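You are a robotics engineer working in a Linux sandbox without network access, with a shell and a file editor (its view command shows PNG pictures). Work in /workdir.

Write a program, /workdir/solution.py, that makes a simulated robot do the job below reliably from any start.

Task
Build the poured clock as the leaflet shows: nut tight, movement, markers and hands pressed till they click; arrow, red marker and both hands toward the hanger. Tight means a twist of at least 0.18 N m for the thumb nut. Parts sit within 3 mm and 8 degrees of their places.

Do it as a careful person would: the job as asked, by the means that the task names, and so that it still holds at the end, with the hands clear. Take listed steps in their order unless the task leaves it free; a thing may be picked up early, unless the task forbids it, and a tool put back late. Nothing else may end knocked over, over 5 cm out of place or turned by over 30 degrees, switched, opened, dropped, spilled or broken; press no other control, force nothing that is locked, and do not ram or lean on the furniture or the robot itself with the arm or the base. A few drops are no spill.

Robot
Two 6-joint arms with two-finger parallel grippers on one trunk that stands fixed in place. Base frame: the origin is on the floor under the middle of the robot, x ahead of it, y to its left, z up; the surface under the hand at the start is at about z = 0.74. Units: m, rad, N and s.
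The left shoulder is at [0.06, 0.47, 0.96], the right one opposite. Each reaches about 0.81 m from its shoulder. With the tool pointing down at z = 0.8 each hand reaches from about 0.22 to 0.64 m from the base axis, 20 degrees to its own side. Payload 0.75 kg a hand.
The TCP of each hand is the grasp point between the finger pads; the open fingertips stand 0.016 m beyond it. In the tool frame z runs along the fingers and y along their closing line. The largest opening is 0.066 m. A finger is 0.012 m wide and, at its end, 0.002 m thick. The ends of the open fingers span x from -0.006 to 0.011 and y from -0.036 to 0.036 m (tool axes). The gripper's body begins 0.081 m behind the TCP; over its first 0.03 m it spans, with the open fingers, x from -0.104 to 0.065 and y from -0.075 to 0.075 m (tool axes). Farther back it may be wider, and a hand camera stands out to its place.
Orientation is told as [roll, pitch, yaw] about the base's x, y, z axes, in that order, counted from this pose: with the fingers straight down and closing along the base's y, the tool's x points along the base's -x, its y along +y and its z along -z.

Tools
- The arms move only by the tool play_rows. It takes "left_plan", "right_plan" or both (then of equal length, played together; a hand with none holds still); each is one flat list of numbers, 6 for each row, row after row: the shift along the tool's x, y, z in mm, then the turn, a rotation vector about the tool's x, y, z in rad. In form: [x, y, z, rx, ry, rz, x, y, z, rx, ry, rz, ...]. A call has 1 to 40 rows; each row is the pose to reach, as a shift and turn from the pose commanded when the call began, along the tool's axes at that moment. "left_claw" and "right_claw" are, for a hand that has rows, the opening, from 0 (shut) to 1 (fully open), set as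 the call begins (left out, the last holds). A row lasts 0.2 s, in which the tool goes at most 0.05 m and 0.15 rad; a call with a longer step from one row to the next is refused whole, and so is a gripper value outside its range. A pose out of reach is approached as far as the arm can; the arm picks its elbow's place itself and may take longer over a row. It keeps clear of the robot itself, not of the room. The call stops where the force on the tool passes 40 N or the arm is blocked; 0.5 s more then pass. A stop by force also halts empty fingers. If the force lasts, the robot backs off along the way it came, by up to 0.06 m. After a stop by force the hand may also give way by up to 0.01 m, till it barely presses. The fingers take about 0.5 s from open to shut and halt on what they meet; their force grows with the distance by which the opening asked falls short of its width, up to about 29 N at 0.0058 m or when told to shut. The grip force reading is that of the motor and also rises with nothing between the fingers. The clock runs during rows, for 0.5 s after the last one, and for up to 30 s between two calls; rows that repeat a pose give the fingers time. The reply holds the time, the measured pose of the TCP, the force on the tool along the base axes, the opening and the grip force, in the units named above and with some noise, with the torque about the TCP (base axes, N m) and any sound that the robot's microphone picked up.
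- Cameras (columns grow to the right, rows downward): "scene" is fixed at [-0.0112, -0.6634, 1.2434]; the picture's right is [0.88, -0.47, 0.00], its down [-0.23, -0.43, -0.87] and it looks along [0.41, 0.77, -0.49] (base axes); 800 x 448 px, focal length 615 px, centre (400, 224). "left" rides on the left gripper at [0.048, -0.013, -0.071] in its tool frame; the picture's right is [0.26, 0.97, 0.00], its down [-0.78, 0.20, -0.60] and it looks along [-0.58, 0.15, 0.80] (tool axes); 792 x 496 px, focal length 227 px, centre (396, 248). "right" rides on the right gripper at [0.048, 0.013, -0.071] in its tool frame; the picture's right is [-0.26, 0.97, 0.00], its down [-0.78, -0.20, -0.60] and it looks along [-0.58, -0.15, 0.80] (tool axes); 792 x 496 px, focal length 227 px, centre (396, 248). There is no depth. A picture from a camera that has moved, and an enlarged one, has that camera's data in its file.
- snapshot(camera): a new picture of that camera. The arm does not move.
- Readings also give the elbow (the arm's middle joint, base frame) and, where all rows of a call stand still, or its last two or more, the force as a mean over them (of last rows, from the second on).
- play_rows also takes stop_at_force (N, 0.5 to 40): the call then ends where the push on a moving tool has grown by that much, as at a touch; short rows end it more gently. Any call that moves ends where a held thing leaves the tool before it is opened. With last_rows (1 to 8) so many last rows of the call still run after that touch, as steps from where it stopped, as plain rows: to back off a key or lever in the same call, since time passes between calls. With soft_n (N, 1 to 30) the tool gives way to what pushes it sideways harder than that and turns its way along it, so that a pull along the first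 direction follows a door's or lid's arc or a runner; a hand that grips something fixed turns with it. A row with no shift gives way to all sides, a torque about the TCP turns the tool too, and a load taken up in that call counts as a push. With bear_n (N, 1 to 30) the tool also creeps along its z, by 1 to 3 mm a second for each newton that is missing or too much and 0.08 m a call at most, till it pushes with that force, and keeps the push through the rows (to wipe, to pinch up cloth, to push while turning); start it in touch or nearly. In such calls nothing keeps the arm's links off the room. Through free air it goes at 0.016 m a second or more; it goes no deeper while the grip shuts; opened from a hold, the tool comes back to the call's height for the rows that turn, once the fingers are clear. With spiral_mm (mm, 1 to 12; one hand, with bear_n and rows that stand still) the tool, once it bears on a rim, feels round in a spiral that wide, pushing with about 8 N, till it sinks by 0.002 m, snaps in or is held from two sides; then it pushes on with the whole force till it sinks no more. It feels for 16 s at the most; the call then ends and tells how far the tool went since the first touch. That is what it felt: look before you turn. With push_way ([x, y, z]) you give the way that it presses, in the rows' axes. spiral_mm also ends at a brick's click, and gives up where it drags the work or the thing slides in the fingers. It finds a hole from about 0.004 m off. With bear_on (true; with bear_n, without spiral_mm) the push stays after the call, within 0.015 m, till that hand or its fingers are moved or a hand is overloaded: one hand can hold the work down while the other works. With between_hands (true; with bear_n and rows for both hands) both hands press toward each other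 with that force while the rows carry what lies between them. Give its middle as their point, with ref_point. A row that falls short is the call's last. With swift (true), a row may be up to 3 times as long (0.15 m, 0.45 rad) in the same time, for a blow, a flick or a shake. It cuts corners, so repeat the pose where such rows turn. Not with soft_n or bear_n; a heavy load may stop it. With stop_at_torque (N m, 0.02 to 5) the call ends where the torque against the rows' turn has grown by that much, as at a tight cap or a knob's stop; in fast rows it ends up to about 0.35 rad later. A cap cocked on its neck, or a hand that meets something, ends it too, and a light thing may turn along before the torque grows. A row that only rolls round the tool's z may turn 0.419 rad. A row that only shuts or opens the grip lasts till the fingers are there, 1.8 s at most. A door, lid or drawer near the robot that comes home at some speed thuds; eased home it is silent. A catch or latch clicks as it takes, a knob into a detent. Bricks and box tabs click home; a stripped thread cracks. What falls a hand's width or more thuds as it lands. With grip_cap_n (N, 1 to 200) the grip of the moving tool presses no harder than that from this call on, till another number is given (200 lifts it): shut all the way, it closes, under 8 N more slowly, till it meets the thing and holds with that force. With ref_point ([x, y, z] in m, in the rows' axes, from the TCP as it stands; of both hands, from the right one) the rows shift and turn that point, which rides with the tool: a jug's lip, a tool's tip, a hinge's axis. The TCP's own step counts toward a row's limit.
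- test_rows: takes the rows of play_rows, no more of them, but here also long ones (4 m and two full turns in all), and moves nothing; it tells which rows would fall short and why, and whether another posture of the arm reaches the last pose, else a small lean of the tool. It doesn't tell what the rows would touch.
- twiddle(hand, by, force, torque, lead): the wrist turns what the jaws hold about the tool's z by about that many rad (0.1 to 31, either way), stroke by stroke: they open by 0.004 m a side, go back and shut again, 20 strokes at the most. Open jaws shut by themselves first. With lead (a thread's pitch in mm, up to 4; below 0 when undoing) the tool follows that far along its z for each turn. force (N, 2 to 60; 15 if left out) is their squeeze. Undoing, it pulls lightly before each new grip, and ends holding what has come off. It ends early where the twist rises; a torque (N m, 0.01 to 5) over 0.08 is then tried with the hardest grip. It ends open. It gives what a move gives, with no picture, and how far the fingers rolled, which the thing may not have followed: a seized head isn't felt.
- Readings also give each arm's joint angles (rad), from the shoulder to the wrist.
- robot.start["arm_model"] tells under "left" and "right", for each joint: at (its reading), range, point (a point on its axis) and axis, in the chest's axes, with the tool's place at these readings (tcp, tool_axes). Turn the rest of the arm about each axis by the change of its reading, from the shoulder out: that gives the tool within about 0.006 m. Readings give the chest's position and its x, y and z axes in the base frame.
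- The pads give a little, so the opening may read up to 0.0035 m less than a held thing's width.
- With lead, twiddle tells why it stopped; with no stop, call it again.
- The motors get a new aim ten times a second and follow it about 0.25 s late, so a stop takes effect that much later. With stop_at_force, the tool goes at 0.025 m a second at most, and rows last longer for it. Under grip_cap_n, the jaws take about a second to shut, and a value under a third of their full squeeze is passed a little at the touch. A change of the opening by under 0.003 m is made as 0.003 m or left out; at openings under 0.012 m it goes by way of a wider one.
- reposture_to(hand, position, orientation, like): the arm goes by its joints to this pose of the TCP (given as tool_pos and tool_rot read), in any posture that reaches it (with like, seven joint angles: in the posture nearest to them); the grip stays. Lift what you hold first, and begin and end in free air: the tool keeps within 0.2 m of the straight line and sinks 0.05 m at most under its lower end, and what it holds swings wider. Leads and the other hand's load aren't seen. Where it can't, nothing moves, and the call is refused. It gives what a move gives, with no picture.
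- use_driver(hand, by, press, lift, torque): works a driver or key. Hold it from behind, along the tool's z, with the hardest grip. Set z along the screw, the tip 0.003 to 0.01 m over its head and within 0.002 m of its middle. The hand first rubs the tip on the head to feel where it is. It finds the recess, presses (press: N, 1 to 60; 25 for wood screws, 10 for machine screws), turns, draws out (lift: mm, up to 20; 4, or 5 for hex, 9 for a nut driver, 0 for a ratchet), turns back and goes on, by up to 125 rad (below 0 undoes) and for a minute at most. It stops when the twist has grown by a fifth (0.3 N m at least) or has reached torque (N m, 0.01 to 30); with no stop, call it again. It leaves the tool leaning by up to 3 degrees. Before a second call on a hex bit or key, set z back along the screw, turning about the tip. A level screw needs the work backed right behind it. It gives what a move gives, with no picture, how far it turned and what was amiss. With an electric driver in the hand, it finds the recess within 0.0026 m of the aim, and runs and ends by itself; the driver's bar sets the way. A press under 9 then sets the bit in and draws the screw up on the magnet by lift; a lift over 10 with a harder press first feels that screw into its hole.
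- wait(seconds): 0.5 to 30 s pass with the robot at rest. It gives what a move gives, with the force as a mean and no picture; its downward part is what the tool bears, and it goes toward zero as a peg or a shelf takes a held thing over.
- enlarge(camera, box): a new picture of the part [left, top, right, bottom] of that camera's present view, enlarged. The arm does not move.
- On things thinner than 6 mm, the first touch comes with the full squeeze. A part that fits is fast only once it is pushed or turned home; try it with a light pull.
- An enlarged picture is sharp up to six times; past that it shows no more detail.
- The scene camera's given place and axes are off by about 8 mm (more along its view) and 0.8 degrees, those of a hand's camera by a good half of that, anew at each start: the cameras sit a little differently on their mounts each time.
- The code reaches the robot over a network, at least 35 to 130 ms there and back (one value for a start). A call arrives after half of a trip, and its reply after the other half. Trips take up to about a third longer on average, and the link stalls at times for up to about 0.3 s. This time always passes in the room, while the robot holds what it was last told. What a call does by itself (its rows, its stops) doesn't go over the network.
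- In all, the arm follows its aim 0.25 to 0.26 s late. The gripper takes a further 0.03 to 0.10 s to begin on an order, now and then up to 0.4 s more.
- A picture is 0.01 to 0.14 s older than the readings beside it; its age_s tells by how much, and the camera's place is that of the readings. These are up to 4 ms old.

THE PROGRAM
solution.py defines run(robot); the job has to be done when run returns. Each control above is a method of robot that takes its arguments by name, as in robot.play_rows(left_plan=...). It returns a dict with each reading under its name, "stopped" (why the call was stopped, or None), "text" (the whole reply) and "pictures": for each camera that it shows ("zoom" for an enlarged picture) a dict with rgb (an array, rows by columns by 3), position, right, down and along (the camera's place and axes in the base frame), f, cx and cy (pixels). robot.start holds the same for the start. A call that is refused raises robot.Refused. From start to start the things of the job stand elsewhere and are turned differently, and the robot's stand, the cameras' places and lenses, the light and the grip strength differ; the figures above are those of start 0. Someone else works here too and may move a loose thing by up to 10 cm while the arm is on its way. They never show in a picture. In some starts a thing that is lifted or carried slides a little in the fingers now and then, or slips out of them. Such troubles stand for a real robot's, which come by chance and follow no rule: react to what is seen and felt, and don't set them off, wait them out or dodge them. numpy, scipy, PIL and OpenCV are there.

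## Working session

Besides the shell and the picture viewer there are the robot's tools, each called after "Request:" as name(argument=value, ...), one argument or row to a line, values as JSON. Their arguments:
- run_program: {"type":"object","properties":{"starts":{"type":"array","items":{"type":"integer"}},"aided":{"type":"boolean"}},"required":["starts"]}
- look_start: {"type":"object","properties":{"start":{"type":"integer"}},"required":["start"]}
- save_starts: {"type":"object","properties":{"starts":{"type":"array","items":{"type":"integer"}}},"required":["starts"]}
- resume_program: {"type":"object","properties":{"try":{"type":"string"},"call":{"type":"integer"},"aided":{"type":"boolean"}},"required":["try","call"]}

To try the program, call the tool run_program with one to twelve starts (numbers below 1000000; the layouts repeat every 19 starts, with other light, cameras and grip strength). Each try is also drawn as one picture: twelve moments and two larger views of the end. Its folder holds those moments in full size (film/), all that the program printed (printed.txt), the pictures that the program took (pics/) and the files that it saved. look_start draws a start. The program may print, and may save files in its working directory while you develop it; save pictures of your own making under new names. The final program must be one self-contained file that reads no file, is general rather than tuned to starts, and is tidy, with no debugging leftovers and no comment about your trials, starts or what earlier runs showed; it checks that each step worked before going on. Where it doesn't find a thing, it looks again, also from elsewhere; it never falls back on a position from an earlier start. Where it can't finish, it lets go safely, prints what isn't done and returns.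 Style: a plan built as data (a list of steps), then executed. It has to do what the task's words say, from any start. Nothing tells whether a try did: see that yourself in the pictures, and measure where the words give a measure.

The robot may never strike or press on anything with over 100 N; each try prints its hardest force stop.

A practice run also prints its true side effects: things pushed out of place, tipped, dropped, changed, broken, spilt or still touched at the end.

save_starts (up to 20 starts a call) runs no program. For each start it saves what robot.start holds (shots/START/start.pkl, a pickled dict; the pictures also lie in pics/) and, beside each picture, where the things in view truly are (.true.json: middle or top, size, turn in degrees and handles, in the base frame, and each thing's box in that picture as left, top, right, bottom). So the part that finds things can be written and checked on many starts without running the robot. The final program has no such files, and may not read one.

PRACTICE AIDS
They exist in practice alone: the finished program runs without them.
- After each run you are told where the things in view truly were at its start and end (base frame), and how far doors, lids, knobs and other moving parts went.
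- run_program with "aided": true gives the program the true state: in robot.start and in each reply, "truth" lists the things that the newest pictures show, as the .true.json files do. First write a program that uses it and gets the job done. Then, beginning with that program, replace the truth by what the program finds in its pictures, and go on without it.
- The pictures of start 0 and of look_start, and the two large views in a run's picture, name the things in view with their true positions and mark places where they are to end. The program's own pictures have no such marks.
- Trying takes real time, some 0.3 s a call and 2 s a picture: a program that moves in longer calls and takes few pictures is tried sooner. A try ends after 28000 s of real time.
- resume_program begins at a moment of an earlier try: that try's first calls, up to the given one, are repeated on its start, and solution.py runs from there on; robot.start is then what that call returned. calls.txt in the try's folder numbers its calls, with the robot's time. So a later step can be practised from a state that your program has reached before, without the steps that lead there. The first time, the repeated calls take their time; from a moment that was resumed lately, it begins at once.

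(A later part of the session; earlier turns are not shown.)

```bash
cd /workdir && cat src/g_steps.py
```

```text
# ---------------------------------------------------------------- the case, the movement and the dial

WORK = 0.335


def find_cameras(cell):
    """Measures where each camera sits on its gripper."""
    for arm in cell.arms:
        arm.mount = find_mount(View(cell.robot.start["pictures"][arm.side], arm), arm.nominal_mount)[0]


def calibrate(cell, arm, height, views):
    """Learns an arm's errors from views of the dial, each given by distance, twist and pitch."""
    for view in views:
        travel(arm, viewing_pose(arm, cell.dial[:3, 3], *view))
        seen = cell.pattern.find(arm.look(cell.dial[:3, 3], 1.3 * DIAL_RADIUS), cell.dial, (20, 20, 15, 6, 6, 20))
        if not seen:
            arm.sightings.clear()
            raise Trouble("the dial is not to be seen")
        arm.learn(seen, height, "dial")
        cell.pattern.add(seen)
        cell.dial = levelled(seen.pose, height)


def find_dial(cell):
    spots = [(0.45, 0.40), (0.45, 0.22), (0.42, 0.55), (0.45, 0.0)]
    return cell.search(cell.use(cell.left), "dial", spots, STAND_FACE, dial_places, fit_dial, DIAL_RADIUS)


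def study_dial(cell):
    """Learns the dial's pattern, and from it the left arm's errors."""
    seen = find_dial(cell)
    cell.pattern = Pattern(seen)
    cell.left.learn(seen, STAND_FACE, "dial")
    cell.dial = cell.stand = levelled(seen.pose, STAND_FACE)
    calibrate(cell, cell.left, STAND_FACE, [(0.17, 0, 0), (0.17, 1.6, 0), (0.17, -1.6, 0), (0.2, 0, 0.5)])


def locator(arm, name, shape, places, fit, size):
    """A function that finds a thing again from where the arm stands."""
    def locate(guess):
        view = arm.look(guess[:3, 3], size)
        seen = fit_placed(view, shape, guess, [4, 4, 3, 1, 1, 3], 4 * MM)
        if seen.quality > 0.7 and seen.count > 60:
            return resting(seen.pose)
        for place in places(arm.look(), guess[:3, 3], size + 0.1)[:2]:
            seen = fit(arm.look(place, size + 0.02), place)
            if seen:
                return resting(seen.pose)
        raise Trouble(f"the {name} is no longer where it was")
    return locate


def find_case(cell):
    spots = [(0.42, 0.10), (0.40, -0.05), (0.36, 0.25), (0.52, 0.10)]
    if cell.case is not None:
        spots.insert(0, cell.case[:2, 3])
    cell.case = level_at(cell.search(cell.use(cell.left), "case", spots, TABLE, case_places, fit_case, 0.11).pose)


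def tray_edge(cell):
    """Where (y) the tray of small parts begins, on the line across the table on which the clock is to stand."""
    arm, y = cell.left, cell.case[1, 3]
    spot = np.array([WORK + 0.04, y - 0.08, TRAY])
    travel(arm, viewing_pose(arm, spot, 0.33, -outward(arm, spot)), opening=arm.FULL_OPENING)
    plan = Plan(arm.look(), spot, 0.3, 3 * MM)
    band = plan.valid & (np.abs(plan.points[..., 0] - WORK) < 0.05) & (length(plan.points - cell.case[:3, 3]) > 0.09)
    table = plan.colours[band & (np.abs(plan.points[..., 1] - y) < 0.12)]
    against = plan.colours - np.median(table[table[:, 0] >= np.median(table[:, 0])], 0)
    tray = plan.points[(band & (against[..., 0] < -0.12) & (against @ WARM < -0.04)).sum(1) > 12, 0, 1]
    if not (tray < y).any():
        raise Trouble("the tray of small parts is not to be seen")
    return tray[tray < y].max()


def place_case(cell):
    """Sets the case where both arms reach it, with its hanger away from the robot."""
    arm = cell.use(cell.left)
    find_case(cell)
    if cell.tray_edge is None:
        cell.tray_edge = tray_edge(cell)
    goal = level([WORK, max(cell.tray_edge + 0.105, -0.02), TABLE], 25 * DEG)

    def route(case, spot):
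        """The hand's poses while it takes the case by its wall at a spot and moves it."""
        grasp = hand_pose(0.0705 * way(spot[0]) + 0.011 * UP, spot[0] + spot[1])
        middle, swing = [WORK + 0.02, goal[1, 3] + 0.05, TABLE], wrap(heading(goal) - heading(case))
        stations = [level(middle, heading(case) + swing * share) for share in np.linspace(0, 1, int(abs(swing) / 0.3) + 2)]
        return [pose @ grasp for pose in (case, *(raised(pose, 0.016) for pose in (case, *stations, goal)), goal)]

    def effort(spot):
        postures = [arm.posture(pose) for pose in route(cell.case, spot)]
        if any(joints is None for joints in postures):
            return np.inf
        rolls = np.array([joints[5] for joints in postures])
        return np.abs(rolls).max() + 10 * (np.abs(np.diff(rolls)).max() > np.pi) - 4 * min(joints[2] for joints in postures)

    spot = cell.choose("case", [(hour * 30 * DEG, side * np.pi / 2) for hour in range(1, 12) for side in (1, -1)], effort)
    locate = locator(arm, "case", CASE, case_places, fit_case, 0.12)
    cell.case = approach(arm, cell.case, lambda pose: route(pose, spot)[0], [0.08, 0.028], 0.035, locate)
    if effort(spot) == np.inf:
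        raise Trouble("the case is out of the hand's reach")
    grasp, *stations, last = route(cell.case, spot)
    take(arm, grasp, 9 * MM)
    arm.move(*stations, pace=0.02, free=False)
    arm.move(last, pace=0.008, free=False)
    cell.let_go(arm, 0.035)
    cell.case = goal
    look_at_case(cell)
    if length(gap(cell.case, goal)[:2]) > 0.02 or abs(gap(cell.case, goal)[5]) > 15 * DEG:
        raise Trouble("the case did not come along")


def look_at_case(cell):
    arm = cell.use(cell.left)
    travel(arm, viewing_pose(arm, cell.case[:3, 3], 0.22))
    try:
        cell.case = locator(arm, "case", CASE, case_places, fit_case, 0.12)(cell.case)
    except Trouble:
        find_case(cell)


def insert_movement(cell):
    """Takes the movement by two sides, feels it into the case's cradle and presses it home."""
    arm = cell.use(cell.left)

    def grasp_for(pose, quarter):
        return pose @ hand_pose([-5 * MM, 0, 11 * MM], quarter * np.pi / 2)

    def effort(quarter):
        reached = all(arm.posture(grasp_for(place, quarter)) is not None for place in (pose, raised(pose, 0.06), cell.case))
        return abs(quarter) if reached else np.inf

    def look():
        view = arm.look()
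        covers = loops_of(view, MOVEMENT, cell.load.refit(view).local)
        case = fit_placed(view, CASE, cell.case, [5, 5, 3, 0.3, 0.3, 3], 4 * MM, covers)
        if case.quality < 0.5:
            raise Trouble("the case is no longer where it was")
        cell.case = level_at(case.pose)
        return raised(cell.case, CASE_FLOOR)

    if not cell.clicked:
        x, y = cell.dial[:2, 3]
        spots = [(x - 0.16, y), (x - 0.16, y - 0.15), (x - 0.16, y + 0.15), cell.case[:2, 3], (0.45, 0.2)]
        if cell.troubled:
            look_at_case(cell)
        pose = resting(cell.search(arm, "movement", spots, TRAY, movement_places, fit_movement, 0.04).pose)
        quarter = cell.choose("movement", [0, 1, -1, 2], effort)
        locate = locator(arm, "movement", MOVEMENT, movement_places, fit_movement, 0.05)
        pose = approach(arm, pose, lambda pose: grasp_for(pose, quarter), [0.06, 0.02], arm.FULL_OPENING, locate)
        take(arm, grasp_for(pose, quarter), 56 * MM)
        cell.load = load = Load(arm, "movement", MOVEMENT, 18 * MM, pose)
        past_dial = length(np.linspace(pose[:2, 3], cell.case[:2, 3]) - cell.dial[:2, 3]).min() < 0.135
        travel(arm, load.tool_for(raised(cell.case, 0.033)), height=TRAVEL if past_dial or tilt(pose) else 0.79)
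        set_in(cell, look, 6.7 * MM, 4.3 * MM)
        press(cell, arm, load.point, 20, 28)
        top = load.pose[:3, 3] + load.height * UP
        cell.let_go(arm, arm.FULL_OPENING)
        if not cell.clicked:
            press_on(cell, arm, top, 0.03, 22, 30, 38)
    cell.confirm_click("movement")


def look_at_dial(cell, arm):
    """Finds the dial again by its pattern, wherever it has got to."""
    def fit(view, place):
        return cell.pattern.find(view, level(place, heading(cell.dial)), (20, 20, 20, 8, 8, 30))

    place = cell.dial[:3, 3]
    travel(cell.use(arm), viewing_pose(arm, apply(cell.dial, [0.02, 0, 0]), 0.22))
    seen = fit(arm.look(apply(cell.dial, [0.015, 0, 0]), 0.125), place)
    if not seen:
        spots = [place[:2], cell.case[:2, 3], (0.42, 0.25), (0.45, 0.40)]
        seen = cell.search(arm, "dial", spots, TABLE + FACE, dial_places, fit, DIAL_RADIUS)
    cell.dial = seen.pose
    return seen.view


def dial_lies_right(cell):
    """The dial lies flat only with its key in the case's notch, and then its twelve points to the hanger."""
    view = look_at_dial(cell, cell.left)
    if length((cell.dial - cell.case)[:2, 3]) > 0.03:
        return False
    under = level([*cell.dial[:2, 3], cell.case[2, 3]], heading(cell.case))
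    rim = loops_of(view, [Piece(drum(100, -6, 0, 72))], inverse(view.pose) @ cell.dial)
    hanger = fit_placed(view, HANGER, under, [0.5, 0.5, 0.5, 0.2, 0.2, 5], 5 * MM, rim)
    cell.case = level_at(hanger.pose) if hanger.quality > 0.6 else under
    miss = gap(cell.dial, raised(cell.case, FACE))
    return abs(miss[2]) < 4 * MM and tilt(cell.dial) < 1.1 * DEG and abs(miss[5]) < 5 * DEG


def dial_grasp(hour):
    """The hand's pose on the dial with one finger on the rim and the other behind a pin."""
    side, hand = bearing(PINS[hour]), 1 if hour >= 6 else -1
    return hand_pose(87.7 * MM * way(side) - 1.6 * MM * UP, side - hand * np.pi / 2, lean=-hand * 18 * DEG)


def dial_effort(cell, hour):
    """How awkward it is to take the dial by a pin back to its stand; the outer finger needs room below the rim."""
    places = [cell.dial, raised(cell.dial, 0.05), levelled(cell.dial, 0.825), raised(cell.stand, 0.03)]
    if any(cell.left.posture(place @ dial_grasp(hour)) is None for place in places):
        return np.inf
    finger = apply(cell.dial, PINS[hour] * 1.35 - 8 * MM * UP)
    tops = [top for thing, radius, top in ((cell.stand, 0.055, STAND_FACE - 6 * MM), (cell.case, 0.088, TABLE + CASE_RIM))
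            if length(finger[:2] - thing[:2, 3]) < radius]
    return max(max([TRAY, *tops]) + 4 * MM - finger[2], 0) / (2 * MM) + 0.3 * abs(hour - 9)


def see_dial(cell, view, spread=(8, 8, 3, 1, 1, 10)):
    seen = cell.pattern.find(view, cell.dial, spread) or cell.pattern.find(view.arm.look(), cell.dial)
    if not seen:
        raise Trouble("the dial is not to be seen")
    cell.dial = seen.pose
    return seen


def carry_dial(cell, *places, **options):
    """Moves the held dial and measures anew how it sits in the fingers."""
    load = cell.load
    if places:
        load.arm.move(*map(load.tool_for, places), **options)
    cell.dial = load.pose
    load.held = see_dial(cell, load.arm.look(), (5, 5, 5, 5, 5, 5)).in_hand


def lift_dial(cell, hour):
    arm, grasp = cell.left, dial_grasp(hour)
    start = approach(arm, cell.dial, lambda pose: pose @ grasp, [0.05, 0.016], 0.036,
                     lambda guess: see_dial(cell, arm.look(), (20, 20, 8, 3, 3, 20)).pose)
    take(arm, start @ grasp, 26 * MM)
    if on_stand(start):
        cell.stand = start
    cell.load = Load(arm, "dial", DIAL, 0.0, start)
    cell.load.origin = cell.stand
    carry_dial(cell, raised(start, 0.03), levelled(start, max(start[2, 3] + 0.035, 0.826)), pace=0.015)


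def on_stand(dial):
    return tilt(dial) < 2 * DEG and abs(dial[2, 3] - STAND_FACE) < 6 * MM


def thread_dial(cell):
    """Brings the held dial's hole over the spindle's tip and lets it down, as far as the spindle's steps allow."""
    load, seat = cell.load, raised(cell.case, FACE)
    for attempt in range(5):
        aim = shifted(seat, 2 * MM * min(attempt, 1) * way(1.6 * attempt))
        carry_dial(cell, raised(aim, 0.045), pace=0.012 if attempt else 0.03)
        goal = load.tool_for(raised(aim, 0.030))
        load.arm.line_up(goal, load.point, 10 * MM, 0.7 * MM)
        load.arm.lower(goal, load.point, 4 * MM)
        carry_dial(cell)
        if load.height_over(seat) < 28.5 * MM:
            for height in (16 * MM, 9 * MM, 1 * MM):
                carry_dial(cell, raised(aim, height), pace=0.003, free=False)
                if load.height_over(seat) > height + 3.5 * MM:
                    break
            return
    raise Trouble("the dial does not go over the spindle")


def mount_dial(cell):
    """Takes the dial by its nine o'clock pin and lays it on the case; a fallen dial first goes back on its stand."""
    arm = cell.use(cell.left)
    if cell.troubled:
        if dial_lies_right(cell):
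            return
        if not on_stand(cell.dial):
            lift_dial(cell, cell.choose("dial", range(3, 12), lambda hour: dial_effort(cell, hour)))
            cell.put_down(cell.stand)
            cell.dial = cell.stand
        look_at_case(cell)
    travel(arm, raised(cell.case, FACE + 0.045) @ dial_grasp(9), opening=arm.FULL_OPENING)
    cell.case = level_at(locator(arm, "case", CASE_OUTSIDE, case_places, fit_case, 0.12)(cell.case))
    lift_dial(cell, 9)
    thread_dial(cell)
    cell.let_go(arm, 0.04, 0.05)
    if not dial_lies_right(cell):
        raise Trouble("the dial does not lie right on the case")


def align_arms(cell):
    """Learns the right arm's errors from the mounted dial, and makes both arms agree on where it is."""
    arm, place = cell.use(cell.right), cell.dial[:2, 3]
    calibrate(cell, arm, TABLE + FACE, [(0.25, 0, 0), (0.17, 0, 0.5), (0.17, 1.2, 0), (0.17, -1.2, 0)])
    arm.errors[6:8] += place - cell.dial[:2, 3]
    cell.dial[:2, 3] = place
    edge = cell.tray_edge
    cell.spots = [np.array([x, edge + y, TRAY]) for x, y in
                  ((0.36, -0.10), (0.53, -0.10), (0.68, -0.12), (0.30, -0.15), (0.42, -0.28), (0.60, -0.28), (0.52, 0.05), (0.35, 0.1))]
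```

```bash
cd /workdir && cat src/h_parts.py src/z_plan.py
```

```text
# ---------------------------------------------------------------- finding and taking the small parts

LEAFLET = 0.62
CENTRE = np.zeros(3)
ANGLES = np.arange(-110, 111, 10) * DEG
PITCHES = np.arange(0, 37, 4) * DEG


def survey(cell, spot, sought):
    """Looks down on a spot and notes the loose parts that lie round it, on the table or on the dial."""
    for arm in (cell.right, cell.left):
        try:
            pose = viewing_pose(arm, spot, 0.3, -0.6 * outward(arm, spot))
            break
        except Trouble:
            continue
    else:
        return
    travel(cell.use(arm), pose, opening=arm.FULL_OPENING)
    view, middle = arm.look(spot, 0.14), cell.dial[:3, 3]
    fallen = sought if cell.troubled and not sought.pointed else None
    found = [(kind, pose) for kind, pose in parts_in(view, KINDS, spot, 0.2, fallen) if not hides(cell.dial, view, pose[:3, 3])]
    if length(spot[:2] - middle[:2]) < 0.2 and cell.troubled:
        found += [(kind, pose) for kind, pose in parts_in(view, KINDS, middle, 0.11, fallen) if loose_on_dial(cell, pose)]
    for kind, pose in found:
        forget(cell, pose)
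        cell.parts.append((kind, pose))


def loose_on_dial(cell, pose):
    place = apply(inverse(cell.dial), pose[:3, 3])
    mounts = np.array([CENTRE, *cell.filled])
    return length(place[:2]) < DIAL_RADIUS and length(mounts[:, :2] - place[:2]).min() > 6 * MM


def hides(dial, view, point):
    """Whether a point on the table is behind the dial, so that what is seen there stands on the dial."""
    return length(view.on_plane(view.project(point), dial[2, 3]) - dial[:3, 3]) < DIAL_RADIUS


def forget(cell, pose):
    cell.parts = [(kind, other) for kind, other in cell.parts if length((other - pose)[:2, 3]) > 14 * MM]


def is_real(cell, kind, pose):
    """Tells a part near the leaflet from a printed one by a look from another side."""
    if pose[0, 3] < LEAFLET - 0.06:
        return True
    arm = cell.use(cell.right)
    try:
        travel(arm, viewing_pose(arm, pose[:3, 3], 0.25, 0.0, 50 * DEG))
    except Trouble:
        return False
    view = arm.look(pose[:3, 3], 0.05)
    return bool(kind.fit_fallen(view, apply(pose, kind.height / 2 * UP)) if tilt(pose) else kind.fit(view, pose, 5 * MM))


def find_part(cell, kind):
    """The pose of a loose part of that kind; if none is known, one spot after another is searched."""
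    for _ in range(len(cell.spots) + 1):
        known = [pose for other, pose in cell.parts if other is kind]
        for pose in sorted(known, key=lambda pose: length((pose - cell.dial)[:2, 3]) - tilt(pose)):
            if is_real(cell, kind, pose):
                return pose
            forget(cell, pose)
        cell.spots.append(cell.spots.pop(0))
        survey(cell, cell.spots[-1], kind)
    raise Trouble(f"no {kind.name} is to be found")


def strain(arm, point, angle, pitch):
    """How awkward it is for the arm to work at a point with the fingers so."""
    tool = hand_pose(point, angle, pitch)
    wrist = tool[:3, 3] - 0.2 * tool[:3, 2] - arm.shoulder
    reach = max(length(wrist), length(wrist + 0.08 * UP))
    overhang = 0.104 * np.cos(pitch) - 0.097 * np.sin(pitch)
    if reach > 0.588 or abs(wrap(angle)) > 110 * DEG or overhang > max(LEAFLET - point[0], 0.065):
        return np.inf
    slope = np.arcsin(wrist[2] / length(wrist)) - np.arccos(length(wrist) / 0.606)
    bend = np.arccos((np.cos(slope) * way(bearing(wrist)) + np.sin(slope) * UP) @ tool[:3, 2])
    return (max(reach - 0.555, 0) / 0.02 + (max(0.55 - bend, 0) / 0.12) ** 2 + near_trunk(shifted(tool, [-0.025, 0, 0])) / 0.015
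            + (wrap(angle - bearing(wrist)) / 1.5) ** 2 * (0.3 + 2 * np.sin(pitch)))


def retry_cost(cell, deed, arm, angle):
    """Ways of turning the fingers that were tried for a deed in this step count as dearer."""
    return sum(2 * np.cos(angle - other) ** 8 for *who, other in cell.turns if who == [deed, arm.side])


def crowding(cell, kind, point, angle):
    """How much other loose parts stand in the way of the fingers that open round a part."""
    cost = 0.0
    for other, pose in cell.parts:
        along, across = np.abs(turn_z(-angle) @ (pose[:3, 3] - point))[:2]
        room = np.hypot(max(along - 8 * MM, 0), max(abs(across - kind.radius - 6 * MM) - 6 * MM, 0)) - other.radius
        cost += np.clip(1 - room / (2 * MM), 0, 2.5) ** 2 * (np.hypot(along, across) > 10 * MM)
    return cost


class Hold:
    """The easiest way for an arm to take a part from one pose to another with its fingers at a given pitch."""

    def __init__(self, cell, arm, pitch, kind, start, end, view):
        def at_start(angle):
            point = start[:3, 3]
            return strain(arm, point, angle, pitch) + retry_cost(cell, "pick", arm, angle) + crowding(cell, kind, point, angle)

        def at_end(angle):
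            blind = 0.0 if view is None else max(abs(wrap(angle - view)) - 75 * DEG, 0) / (35 * DEG)
            return strain(arm, end[:3, 3], angle, pitch) + blind ** 2

        self.arm, self.pitch, self.kind = arm, pitch, kind
        if kind.pointed:
            swing = wrap(heading(end) - heading(start))
            self.first = min(ANGLES, key=lambda a: at_start(a) + at_end(a + swing) + np.sin(a - heading(start)) ** 2)
            self.last = self.first + swing
        else:
            self.last = min(ANGLES, key=at_end)
            self.first = min(ANGLES, key=lambda a: at_start(a) + 0.3 * abs(a - self.last))
        self.twist = self.first - heading(start) if kind.pointed else 0.0
        self.cost = at_start(self.first) + at_end(self.last) + (pitch / (22 * DEG)) ** 2

    def turned(self, pose, angle):
        """A round part counts as pointing the way the fingers do."""
        return pose if self.kind.pointed else pose @ frame(turn_z(angle - heading(pose)))

    def at(self, place):
        return self.turned(place, self.last)

    def grasp(self, pose):
        return hand_pose(pose[:3, 3] + (self.kind.grip + 3 * MM * np.sin(self.pitch)) * UP, heading(pose) + self.twist, self.pitch)


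def plan_hold(cell, arms, kind, start, end, view=None):
    """The easiest hold of all; view is the way in which the camera had best look at the end."""
    return min((Hold(cell, arm, pitch, kind, start, end, view) for arm in arms for pitch in PITCHES), key=lambda hold: hold.cost)


def pick(cell, hold, guess):
    arm, kind = cell.use(hold.arm), hold.kind

    def locate(guess):
        view = arm.look(guess[:3, 3], 0.04)
        seen = kind.fit(view, guess, 4 * MM)
        for pose in [level_at(seen.pose)] if seen else [pose for _, pose in parts_in(view, [kind], guess[:3, 3], 0.03)]:
            return hold.turned(pose, hold.first)
        raise Trouble(f"the {kind.name} is no longer where it was")

    forget(cell, guess)
    cell.last_seen = guess
    cell.turns.append(("pick", arm.side, hold.first))
    pose = approach(arm, hold.turned(guess, hold.first), hold.grasp, [0.022], 2 * kind.radius + 11 * MM, locate, CARRY)
    take(arm, hold.grasp(pose), 2 * kind.radius, squeeze=kind.squeeze)
    cell.load = Load(arm, kind.name, kind.shape, kind.height, pose)
    cell.load.taken[1, 3] = 0


def tip_back(cell, kind, pose):
    """Pushes a part that lies on its side over onto its foot, or one that lies aslant off what it leans on."""
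    def effort(arm, angle, pitch):
        return strain(arm, middle, angle, pitch) + (pitch / (30 * DEG)) ** 2 + retry_cost(cell, "push", arm, angle)

    middle = apply(pose, kind.height / 2 * UP)
    arm, angle, pitch = min(itertools.product(cell.arms, ANGLES, PITCHES), key=lambda option: effort(*option))
    forget(cell, pose)
    if effort(arm, angle, pitch) == np.inf:
        raise Trouble(f"the {kind.name} is out of reach")
    cell.turns.append(("push", arm.side, angle))
    travel(cell.use(arm), hand_pose(middle + 0.04 * UP, angle, pitch), opening=0.05)
    view = arm.look(middle, 0.04)
    for middle in kind.places(Plan(view, middle, 0.035, 1.25 * MM), 0.5)[:2]:
        seen = kind.fit_fallen(view, middle)
        if seen:
            break
    else:
        raise Trouble(f"the {kind.name} is no longer where it was")
    middle, axis = apply(seen.pose, kind.height / 2 * UP), seen.pose[:3, 2]
    if abs(axis[2]) > 0.4:
        push = way(bearing(axis * axis[2]))
    elif kind in (NUT, WASHER):
        clear = way(bearing(middle - cell.dial[:3, 3])) - way(outward(arm, middle))
        push = way(bearing(axis)) * np.copysign(1, axis @ clear) * cell.choose(kind.name, [1, -1], lambda sense: -sense / 2)
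    else:
        push = -way(bearing(axis))
    corners = apply(seen.pose, kind.hull.corners)
    behind, top = ((middle - corners) @ push).max() + 10 * MM, corners[:, 2].max() - 0.3 * kind.radius
    start = hand_pose([*(middle - behind * push)[:2], top], angle, pitch)
    arm.move(raised(start, 0.02), start, pace=0.01, opening=0)
    arm.settle(start, PADS, 2 * MM, 1 * MM)
    arm.move(shifted(start, (behind + 4 * MM) * push), pace=0.003, free=False)
    arm.move(raised(arm.tool, 0.03), pace=0.02)
    cell.last_seen = level(middle + kind.radius * push)


def find_standing(cell, kind):
    """The pose of a loose part that stands on its foot; the search begins where the last one was lost."""
    for _ in range(4):
        if cell.last_seen is not None:
            spot = np.array([*cell.last_seen[:2, 3], TRAY])
            cell.spots = [other for other in cell.spots if length(other - spot) > 0.03] + [spot]
            survey(cell, spot, kind)
        pose = find_part(cell, kind)
        if not tilt(pose):
            return pose
        cell.last_seen = pose
        tip_back(cell, kind, pose)
    raise Trouble(f"the {kind.name} has fallen over")


def fetch(cell, kind, place, hover, view=None):
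    """Brings a part over a place on the dial; if neither arm reaches both ends, it changes hands on the dial's face."""
    start, end = find_standing(cell, kind), cell.dial @ frame(place=place)
    hold = plan_hold(cell, cell.arms, kind, start, end, view)
    if hold.cost > 6:
        stop = shifted(cell.dial, -0.042 * way(outward(cell.right, cell.dial[:3, 3])))
        first, second = plan_hold(cell, [cell.right], kind, start, stop), plan_hold(cell, cell.arms, kind, stop, end, view)
        if first.cost + second.cost + 2 < hold.cost:
            pick(cell, first, start)
            cell.put_down(first.at(stop))
            hold, start = second, stop
    if hold.cost == np.inf:
        forget(cell, start)
        raise Trouble(f"the {kind.name} is out of reach")
    pick(cell, hold, start)

    def look():
        """One picture tells how the part sits in the fingers and where its place is."""
        for _ in range(3):
            seat = hold.at(cell.dial @ frame(place=place))
            if length((cell.load.pose - seat)[:2, 3]) > 10 * MM:
                travel(hold.arm, cell.load.tool_for(raised(seat, hover)), height=CARRY)
            view = hold.arm.look(apply(hold.arm.tool, [0.015, 0, TIP]), 0.045)
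            cell.load.refit(view)
            see_dial(cell, view)
            seat = hold.at(cell.dial @ frame(place=place))
            if length((cell.load.pose - seat)[:2, 3]) < 10 * MM:
                return seat
        raise Trouble("the clock does not stay in its place")
    return look


# ---------------------------------------------------------------- the spindle's parts and the markers

SPINDLE_TOP = 29.5 * MM


def come_over(cell, place):
    """Brings a hand over a place on the dial, as upright as can be, and looks at it."""
    def effort(arm, angle, pitch):
        change = min(length(apply(arm.tool, PADS) - point) / 0.15, 1) + 0.3 * abs(wrap(angle - looking(arm.tool)))
        return strain(arm, point, angle, pitch) + (pitch / (12 * DEG)) ** 2 + retry_cost(cell, "press", arm, angle) + change

    for _ in range(3):
        point = apply(cell.dial, place)
        arm, angle, pitch = min(itertools.product(cell.arms, ANGLES, PITCHES), key=lambda option: effort(*option))
        travel(cell.use(arm), hand_pose([*point[:2], CARRY], angle, pitch), height=CARRY, opening=0.035)
        view = arm.look(point, 0.055)
        see_dial(cell, view)
        if length(apply(cell.dial, place) - point) < 10 * MM:
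            return view
    raise Trouble("the clock does not stay in its place")


def spot_part(cell, view, kind, place, lifts=(0,)):
    """Where a part is that sits at a place on the dial, or about so much (mm) higher; None if it is not there."""
    seats = [cell.dial @ frame(place=place + lift * MM * UP) for lift in lifts]
    fits = [fit_placed(view, shaded(kind.shape), seat, [0.8, 0.8, 3, 1, 1, 4], 2 * MM) for seat in seats]
    seen = max(fits, key=lambda fit: fit.quality)
    return seen.pose if seen.quality > 0.5 and kind.colour_fits(seen) else None


def is_mounted(cell, kind, place, lifts):
    """After some trouble, finds the clock again and tells whether the part got to its place all the same."""
    if not cell.troubled:
        return False
    look_at_dial(cell, cell.left)
    return spot_part(cell, come_over(cell, place), kind, place, lifts) is not None


def slip_on(cell, kind, rest):
    """Lets a ring down the spindle till it rests about that high over the dial."""
    place, lifts = rest * UP, (0, 3, 7, 11, 15)
    if not is_mounted(cell, kind, place, lifts):
        look = fetch(cell, kind, CENTRE, SPINDLE_TOP + 10 * MM)
        load, arm = cell.load, cell.load.arm
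        for _ in range(5):
            seat = look()
            goal = load.tool_for(raised(seat, SPINDLE_TOP))
            arm.line_up(goal, load.point, 4 * MM, 0.6 * MM)
            arm.lower(goal, load.point, 3 * MM)
            arm.move(load.tool_for(raised(seat, max(rest - 7 * MM, 1 * MM))), pace=0.004, free=False)
            if load.height_over(seat) < max(rest + 4 * MM, 12 * MM):
                break
            arm.move(raised(arm.tool, SPINDLE_TOP + 6 * MM - load.height_over(seat)), pace=0.01)
        else:
            raise Trouble(f"the {kind.name} does not go down the spindle")
        cell.let_go(arm, load.width + 14 * MM)
    for _ in range(3):
        view = come_over(cell, place)
        ring = spot_part(cell, view, kind, place, lifts)
        if ring is None:
            raise Trouble(f"the {kind.name} is not on the spindle")
        if ring[2, 3] - cell.dial[2, 3] < rest + 2.5 * MM:
            return
        press_on(cell, view.arm, ring[:3, 3] + kind.height * UP, 16 * MM, 6)
    raise Trouble(f"the {kind.name} hangs on the spindle")


def look_at_nut(cell, arm, height):
    """Where the nut is on the spindle, given about how high it stands over the dial."""
    view = arm.look(cell.dial[:3, 3], 0.055)
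    see_dial(cell, view)
    nut = spot_part(cell, view, NUT, height * UP, (0, 3, -3))
    if nut is None:
        raise Trouble("the nut is not on the spindle")
    return nut[:3, 3]


def press_movement_back(cell, height):
    """Presses a movement that has come loose home again, through the nut that stands about so high over the dial."""
    arm = come_over(cell, CENTRE).arm
    press_on(cell, arm, look_at_nut(cell, arm, height) + NUT.height * UP, 15 * MM, 22, 30, 38)


def tighten_nut(cell):
    """Screws the nut down in long strokes of the wrist, pressing on it so that the case holds still."""
    arm, wound = cell.use(cell.left), 2.75

    def over(nut, height=2.5 * MM):
        pose = frame(turn_z(outward(arm, nut)) @ TOOL_DOWN, nut + (height + TIP) * UP)
        joints = arm.posture(pose)
        if joints is None:
            raise Trouble("the nut is out of reach")
        return pose @ frame(turn_z(joints[5] - wound))

    if cell.troubled:
        look_at_dial(cell, arm)
    if cell.snaps - cell.pops < cell.fast:
        press_movement_back(cell, 11.5 * MM)
    travel(cell.use(arm), over(cell.dial[:3, 3], 0.04), opening=0.042)
    nut = look_at_nut(cell, arm, 9 * MM)
    arm.move(over(nut, 3.5 * MM), pace=0.012, opening=0.036)
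    friction = []
    for _ in range(14):
        height = nut[2] - cell.dial[2, 3]
        near_seat = height < 5.6 * MM
        arm.settle(over(nut), TIPS, 1.3 * MM, 1.3 * MM)
        arm.grip(0, grip_cap_n=FULL_GRIP)
        if not 21 * MM < arm.opening < 27 * MM:
            raise Trouble("the fingers missed the nut")
        arm.push(TIPS, 14)
        if not arm.roll(2 * wound, 0.25 if near_seat else 0.41, stop_at_torque=0.15):
            friction += [] if near_seat else [arm.twist]
        elif near_seat and arm.joints[5] > -1.9 and nip_up(arm, np.median(friction or [0.15])):
            arm.push(TIPS, 0)
            return cell.let_go(arm, 0.036)
        arm.push(TIPS, 0, opening=0.036)
        arm.roll(arm.joints[5] - wound)
        nut = look_at_nut(cell, arm, max(height - 1 * MM, 4 * MM))
    raise Trouble("the nut does not get tight")


def nip_up(arm, friction):
    """Turns the seated nut in small steps till the twist, less the wrist's friction, is well over what is asked."""
    arm.push(TIPS, 15)
    twists, narrowest = [0.0], arm.opening
    for _ in range(9):
        arm.roll(0.1)
        twists.append(arm.twist - friction)
        narrowest = min(narrowest, arm.opening)
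        slipping = arm.opening > narrowest + 0.7 * MM and max(twists) > 0.25
        if np.mean(twists[-2:]) > 0.29 or slipping:
            return True
    return np.mean(twists[-4:]) > 0.22


def press_in(cell, kind, place, mouth, hover, view=None):
    """Sets a part on its pin or shaft, lets go and presses on it till it clicks."""
    if not cell.clicked and not is_mounted(cell, kind, place, (0, 3)):
        set_in(cell, fetch(cell, kind, place, hover, view), mouth, 2 * MM)
        load = cell.load
        if kind.pointed:
            press(cell, load.arm, load.point, 20, 28)
        else:
            load.arm.push(load.point, 0)
        cell.let_go(load.arm, load.width + 14 * MM, 0.03)
    for attempt in range(4):
        if cell.clicked:
            break
        if cell.pops and attempt % 2 and not kind.pointed:
            press_movement_back(cell, 4 * MM)
            continue
        view = come_over(cell, place)
        part = spot_part(cell, view, kind, place, (0, 3))
        if part is None:
            cell.last_seen = cell.dial @ frame(place=place)
            raise Trouble(f"the {kind.name} is not in its place")
        press_on(cell, view.arm, part[:3, 3] + (kind.height + 1 * MM) * UP, 9 * MM if kind is HOUR_HAND else 3 * MM, 22, 30, 38)
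    cell.confirm_click(kind.name)


def press_marker(cell, kind, hour):
    pin = PINS[hour % 12]
    press_in(cell, kind, pin, 6 * MM, 13 * MM, heading(cell.dial) + bearing(pin))
    cell.filled.append(pin)


def press_hand(cell, kind, seat, mouth):
    press_in(cell, kind, seat * UP, mouth, SPINDLE_TOP + 8 * MM - seat)


# ---------------------------------------------------------------- the plan

PLAN = [
    ("find the cameras on the hands", find_cameras),
    ("study the dial", study_dial),
    ("set the case ready", place_case),
    ("press the movement into the case", insert_movement),
    ("lay the dial on the case", mount_dial),
    ("bring the arms into line", align_arms),
    ("slip on the washer", slip_on, WASHER, 0.0),
    ("slip on the thumb nut", slip_on, NUT, 11.5 * MM),
    ("tighten the thumb nut", tighten_nut),
    ("press on the red marker", press_marker, RED_MARKER, 12),
    *[(f"press on the brass marker at {hour}", press_marker, BRASS_MARKER, hour) for hour in (9, 6, 3)],
    *[(f"press on the white marker at {hour}", press_marker, WHITE_MARKER, hour) for hour in (10, 8, 11, 7, 1, 5, 2, 4)],
    ("press on the hour hand", press_hand, HOUR_HAND, 14.5 * MM, 9 * MM),
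    ("press on the minute hand", press_hand, MINUTE_HAND, 23.6 * MM, 6 * MM),
]
TRIES = 6


def carry_out(cell, name, action, *arguments):
    cell.last_seen, cell.tried, cell.turns = None, [], []
    for attempt in range(TRIES):
        try:
            cell.troubled = attempt > 0
            action(cell, *arguments)
            return True
        except Trouble as trouble:
            print(f"{name}: {trouble}")
        try:
            cell.recover()
        except Trouble as trouble:
            print(f"{name}: {trouble}")
    return False


def run(robot):
    cell = Cell(robot)
    for number, step in enumerate(PLAN):
        if not carry_out(cell, *step):
            print("Not done:", "; ".join(name for name, *_ in PLAN[number:]))
            break
    else:
        print("The clock is built.")
    for arm in cell.arms:
        carry_out(cell, "take the hands away", Cell.park, arm)
```

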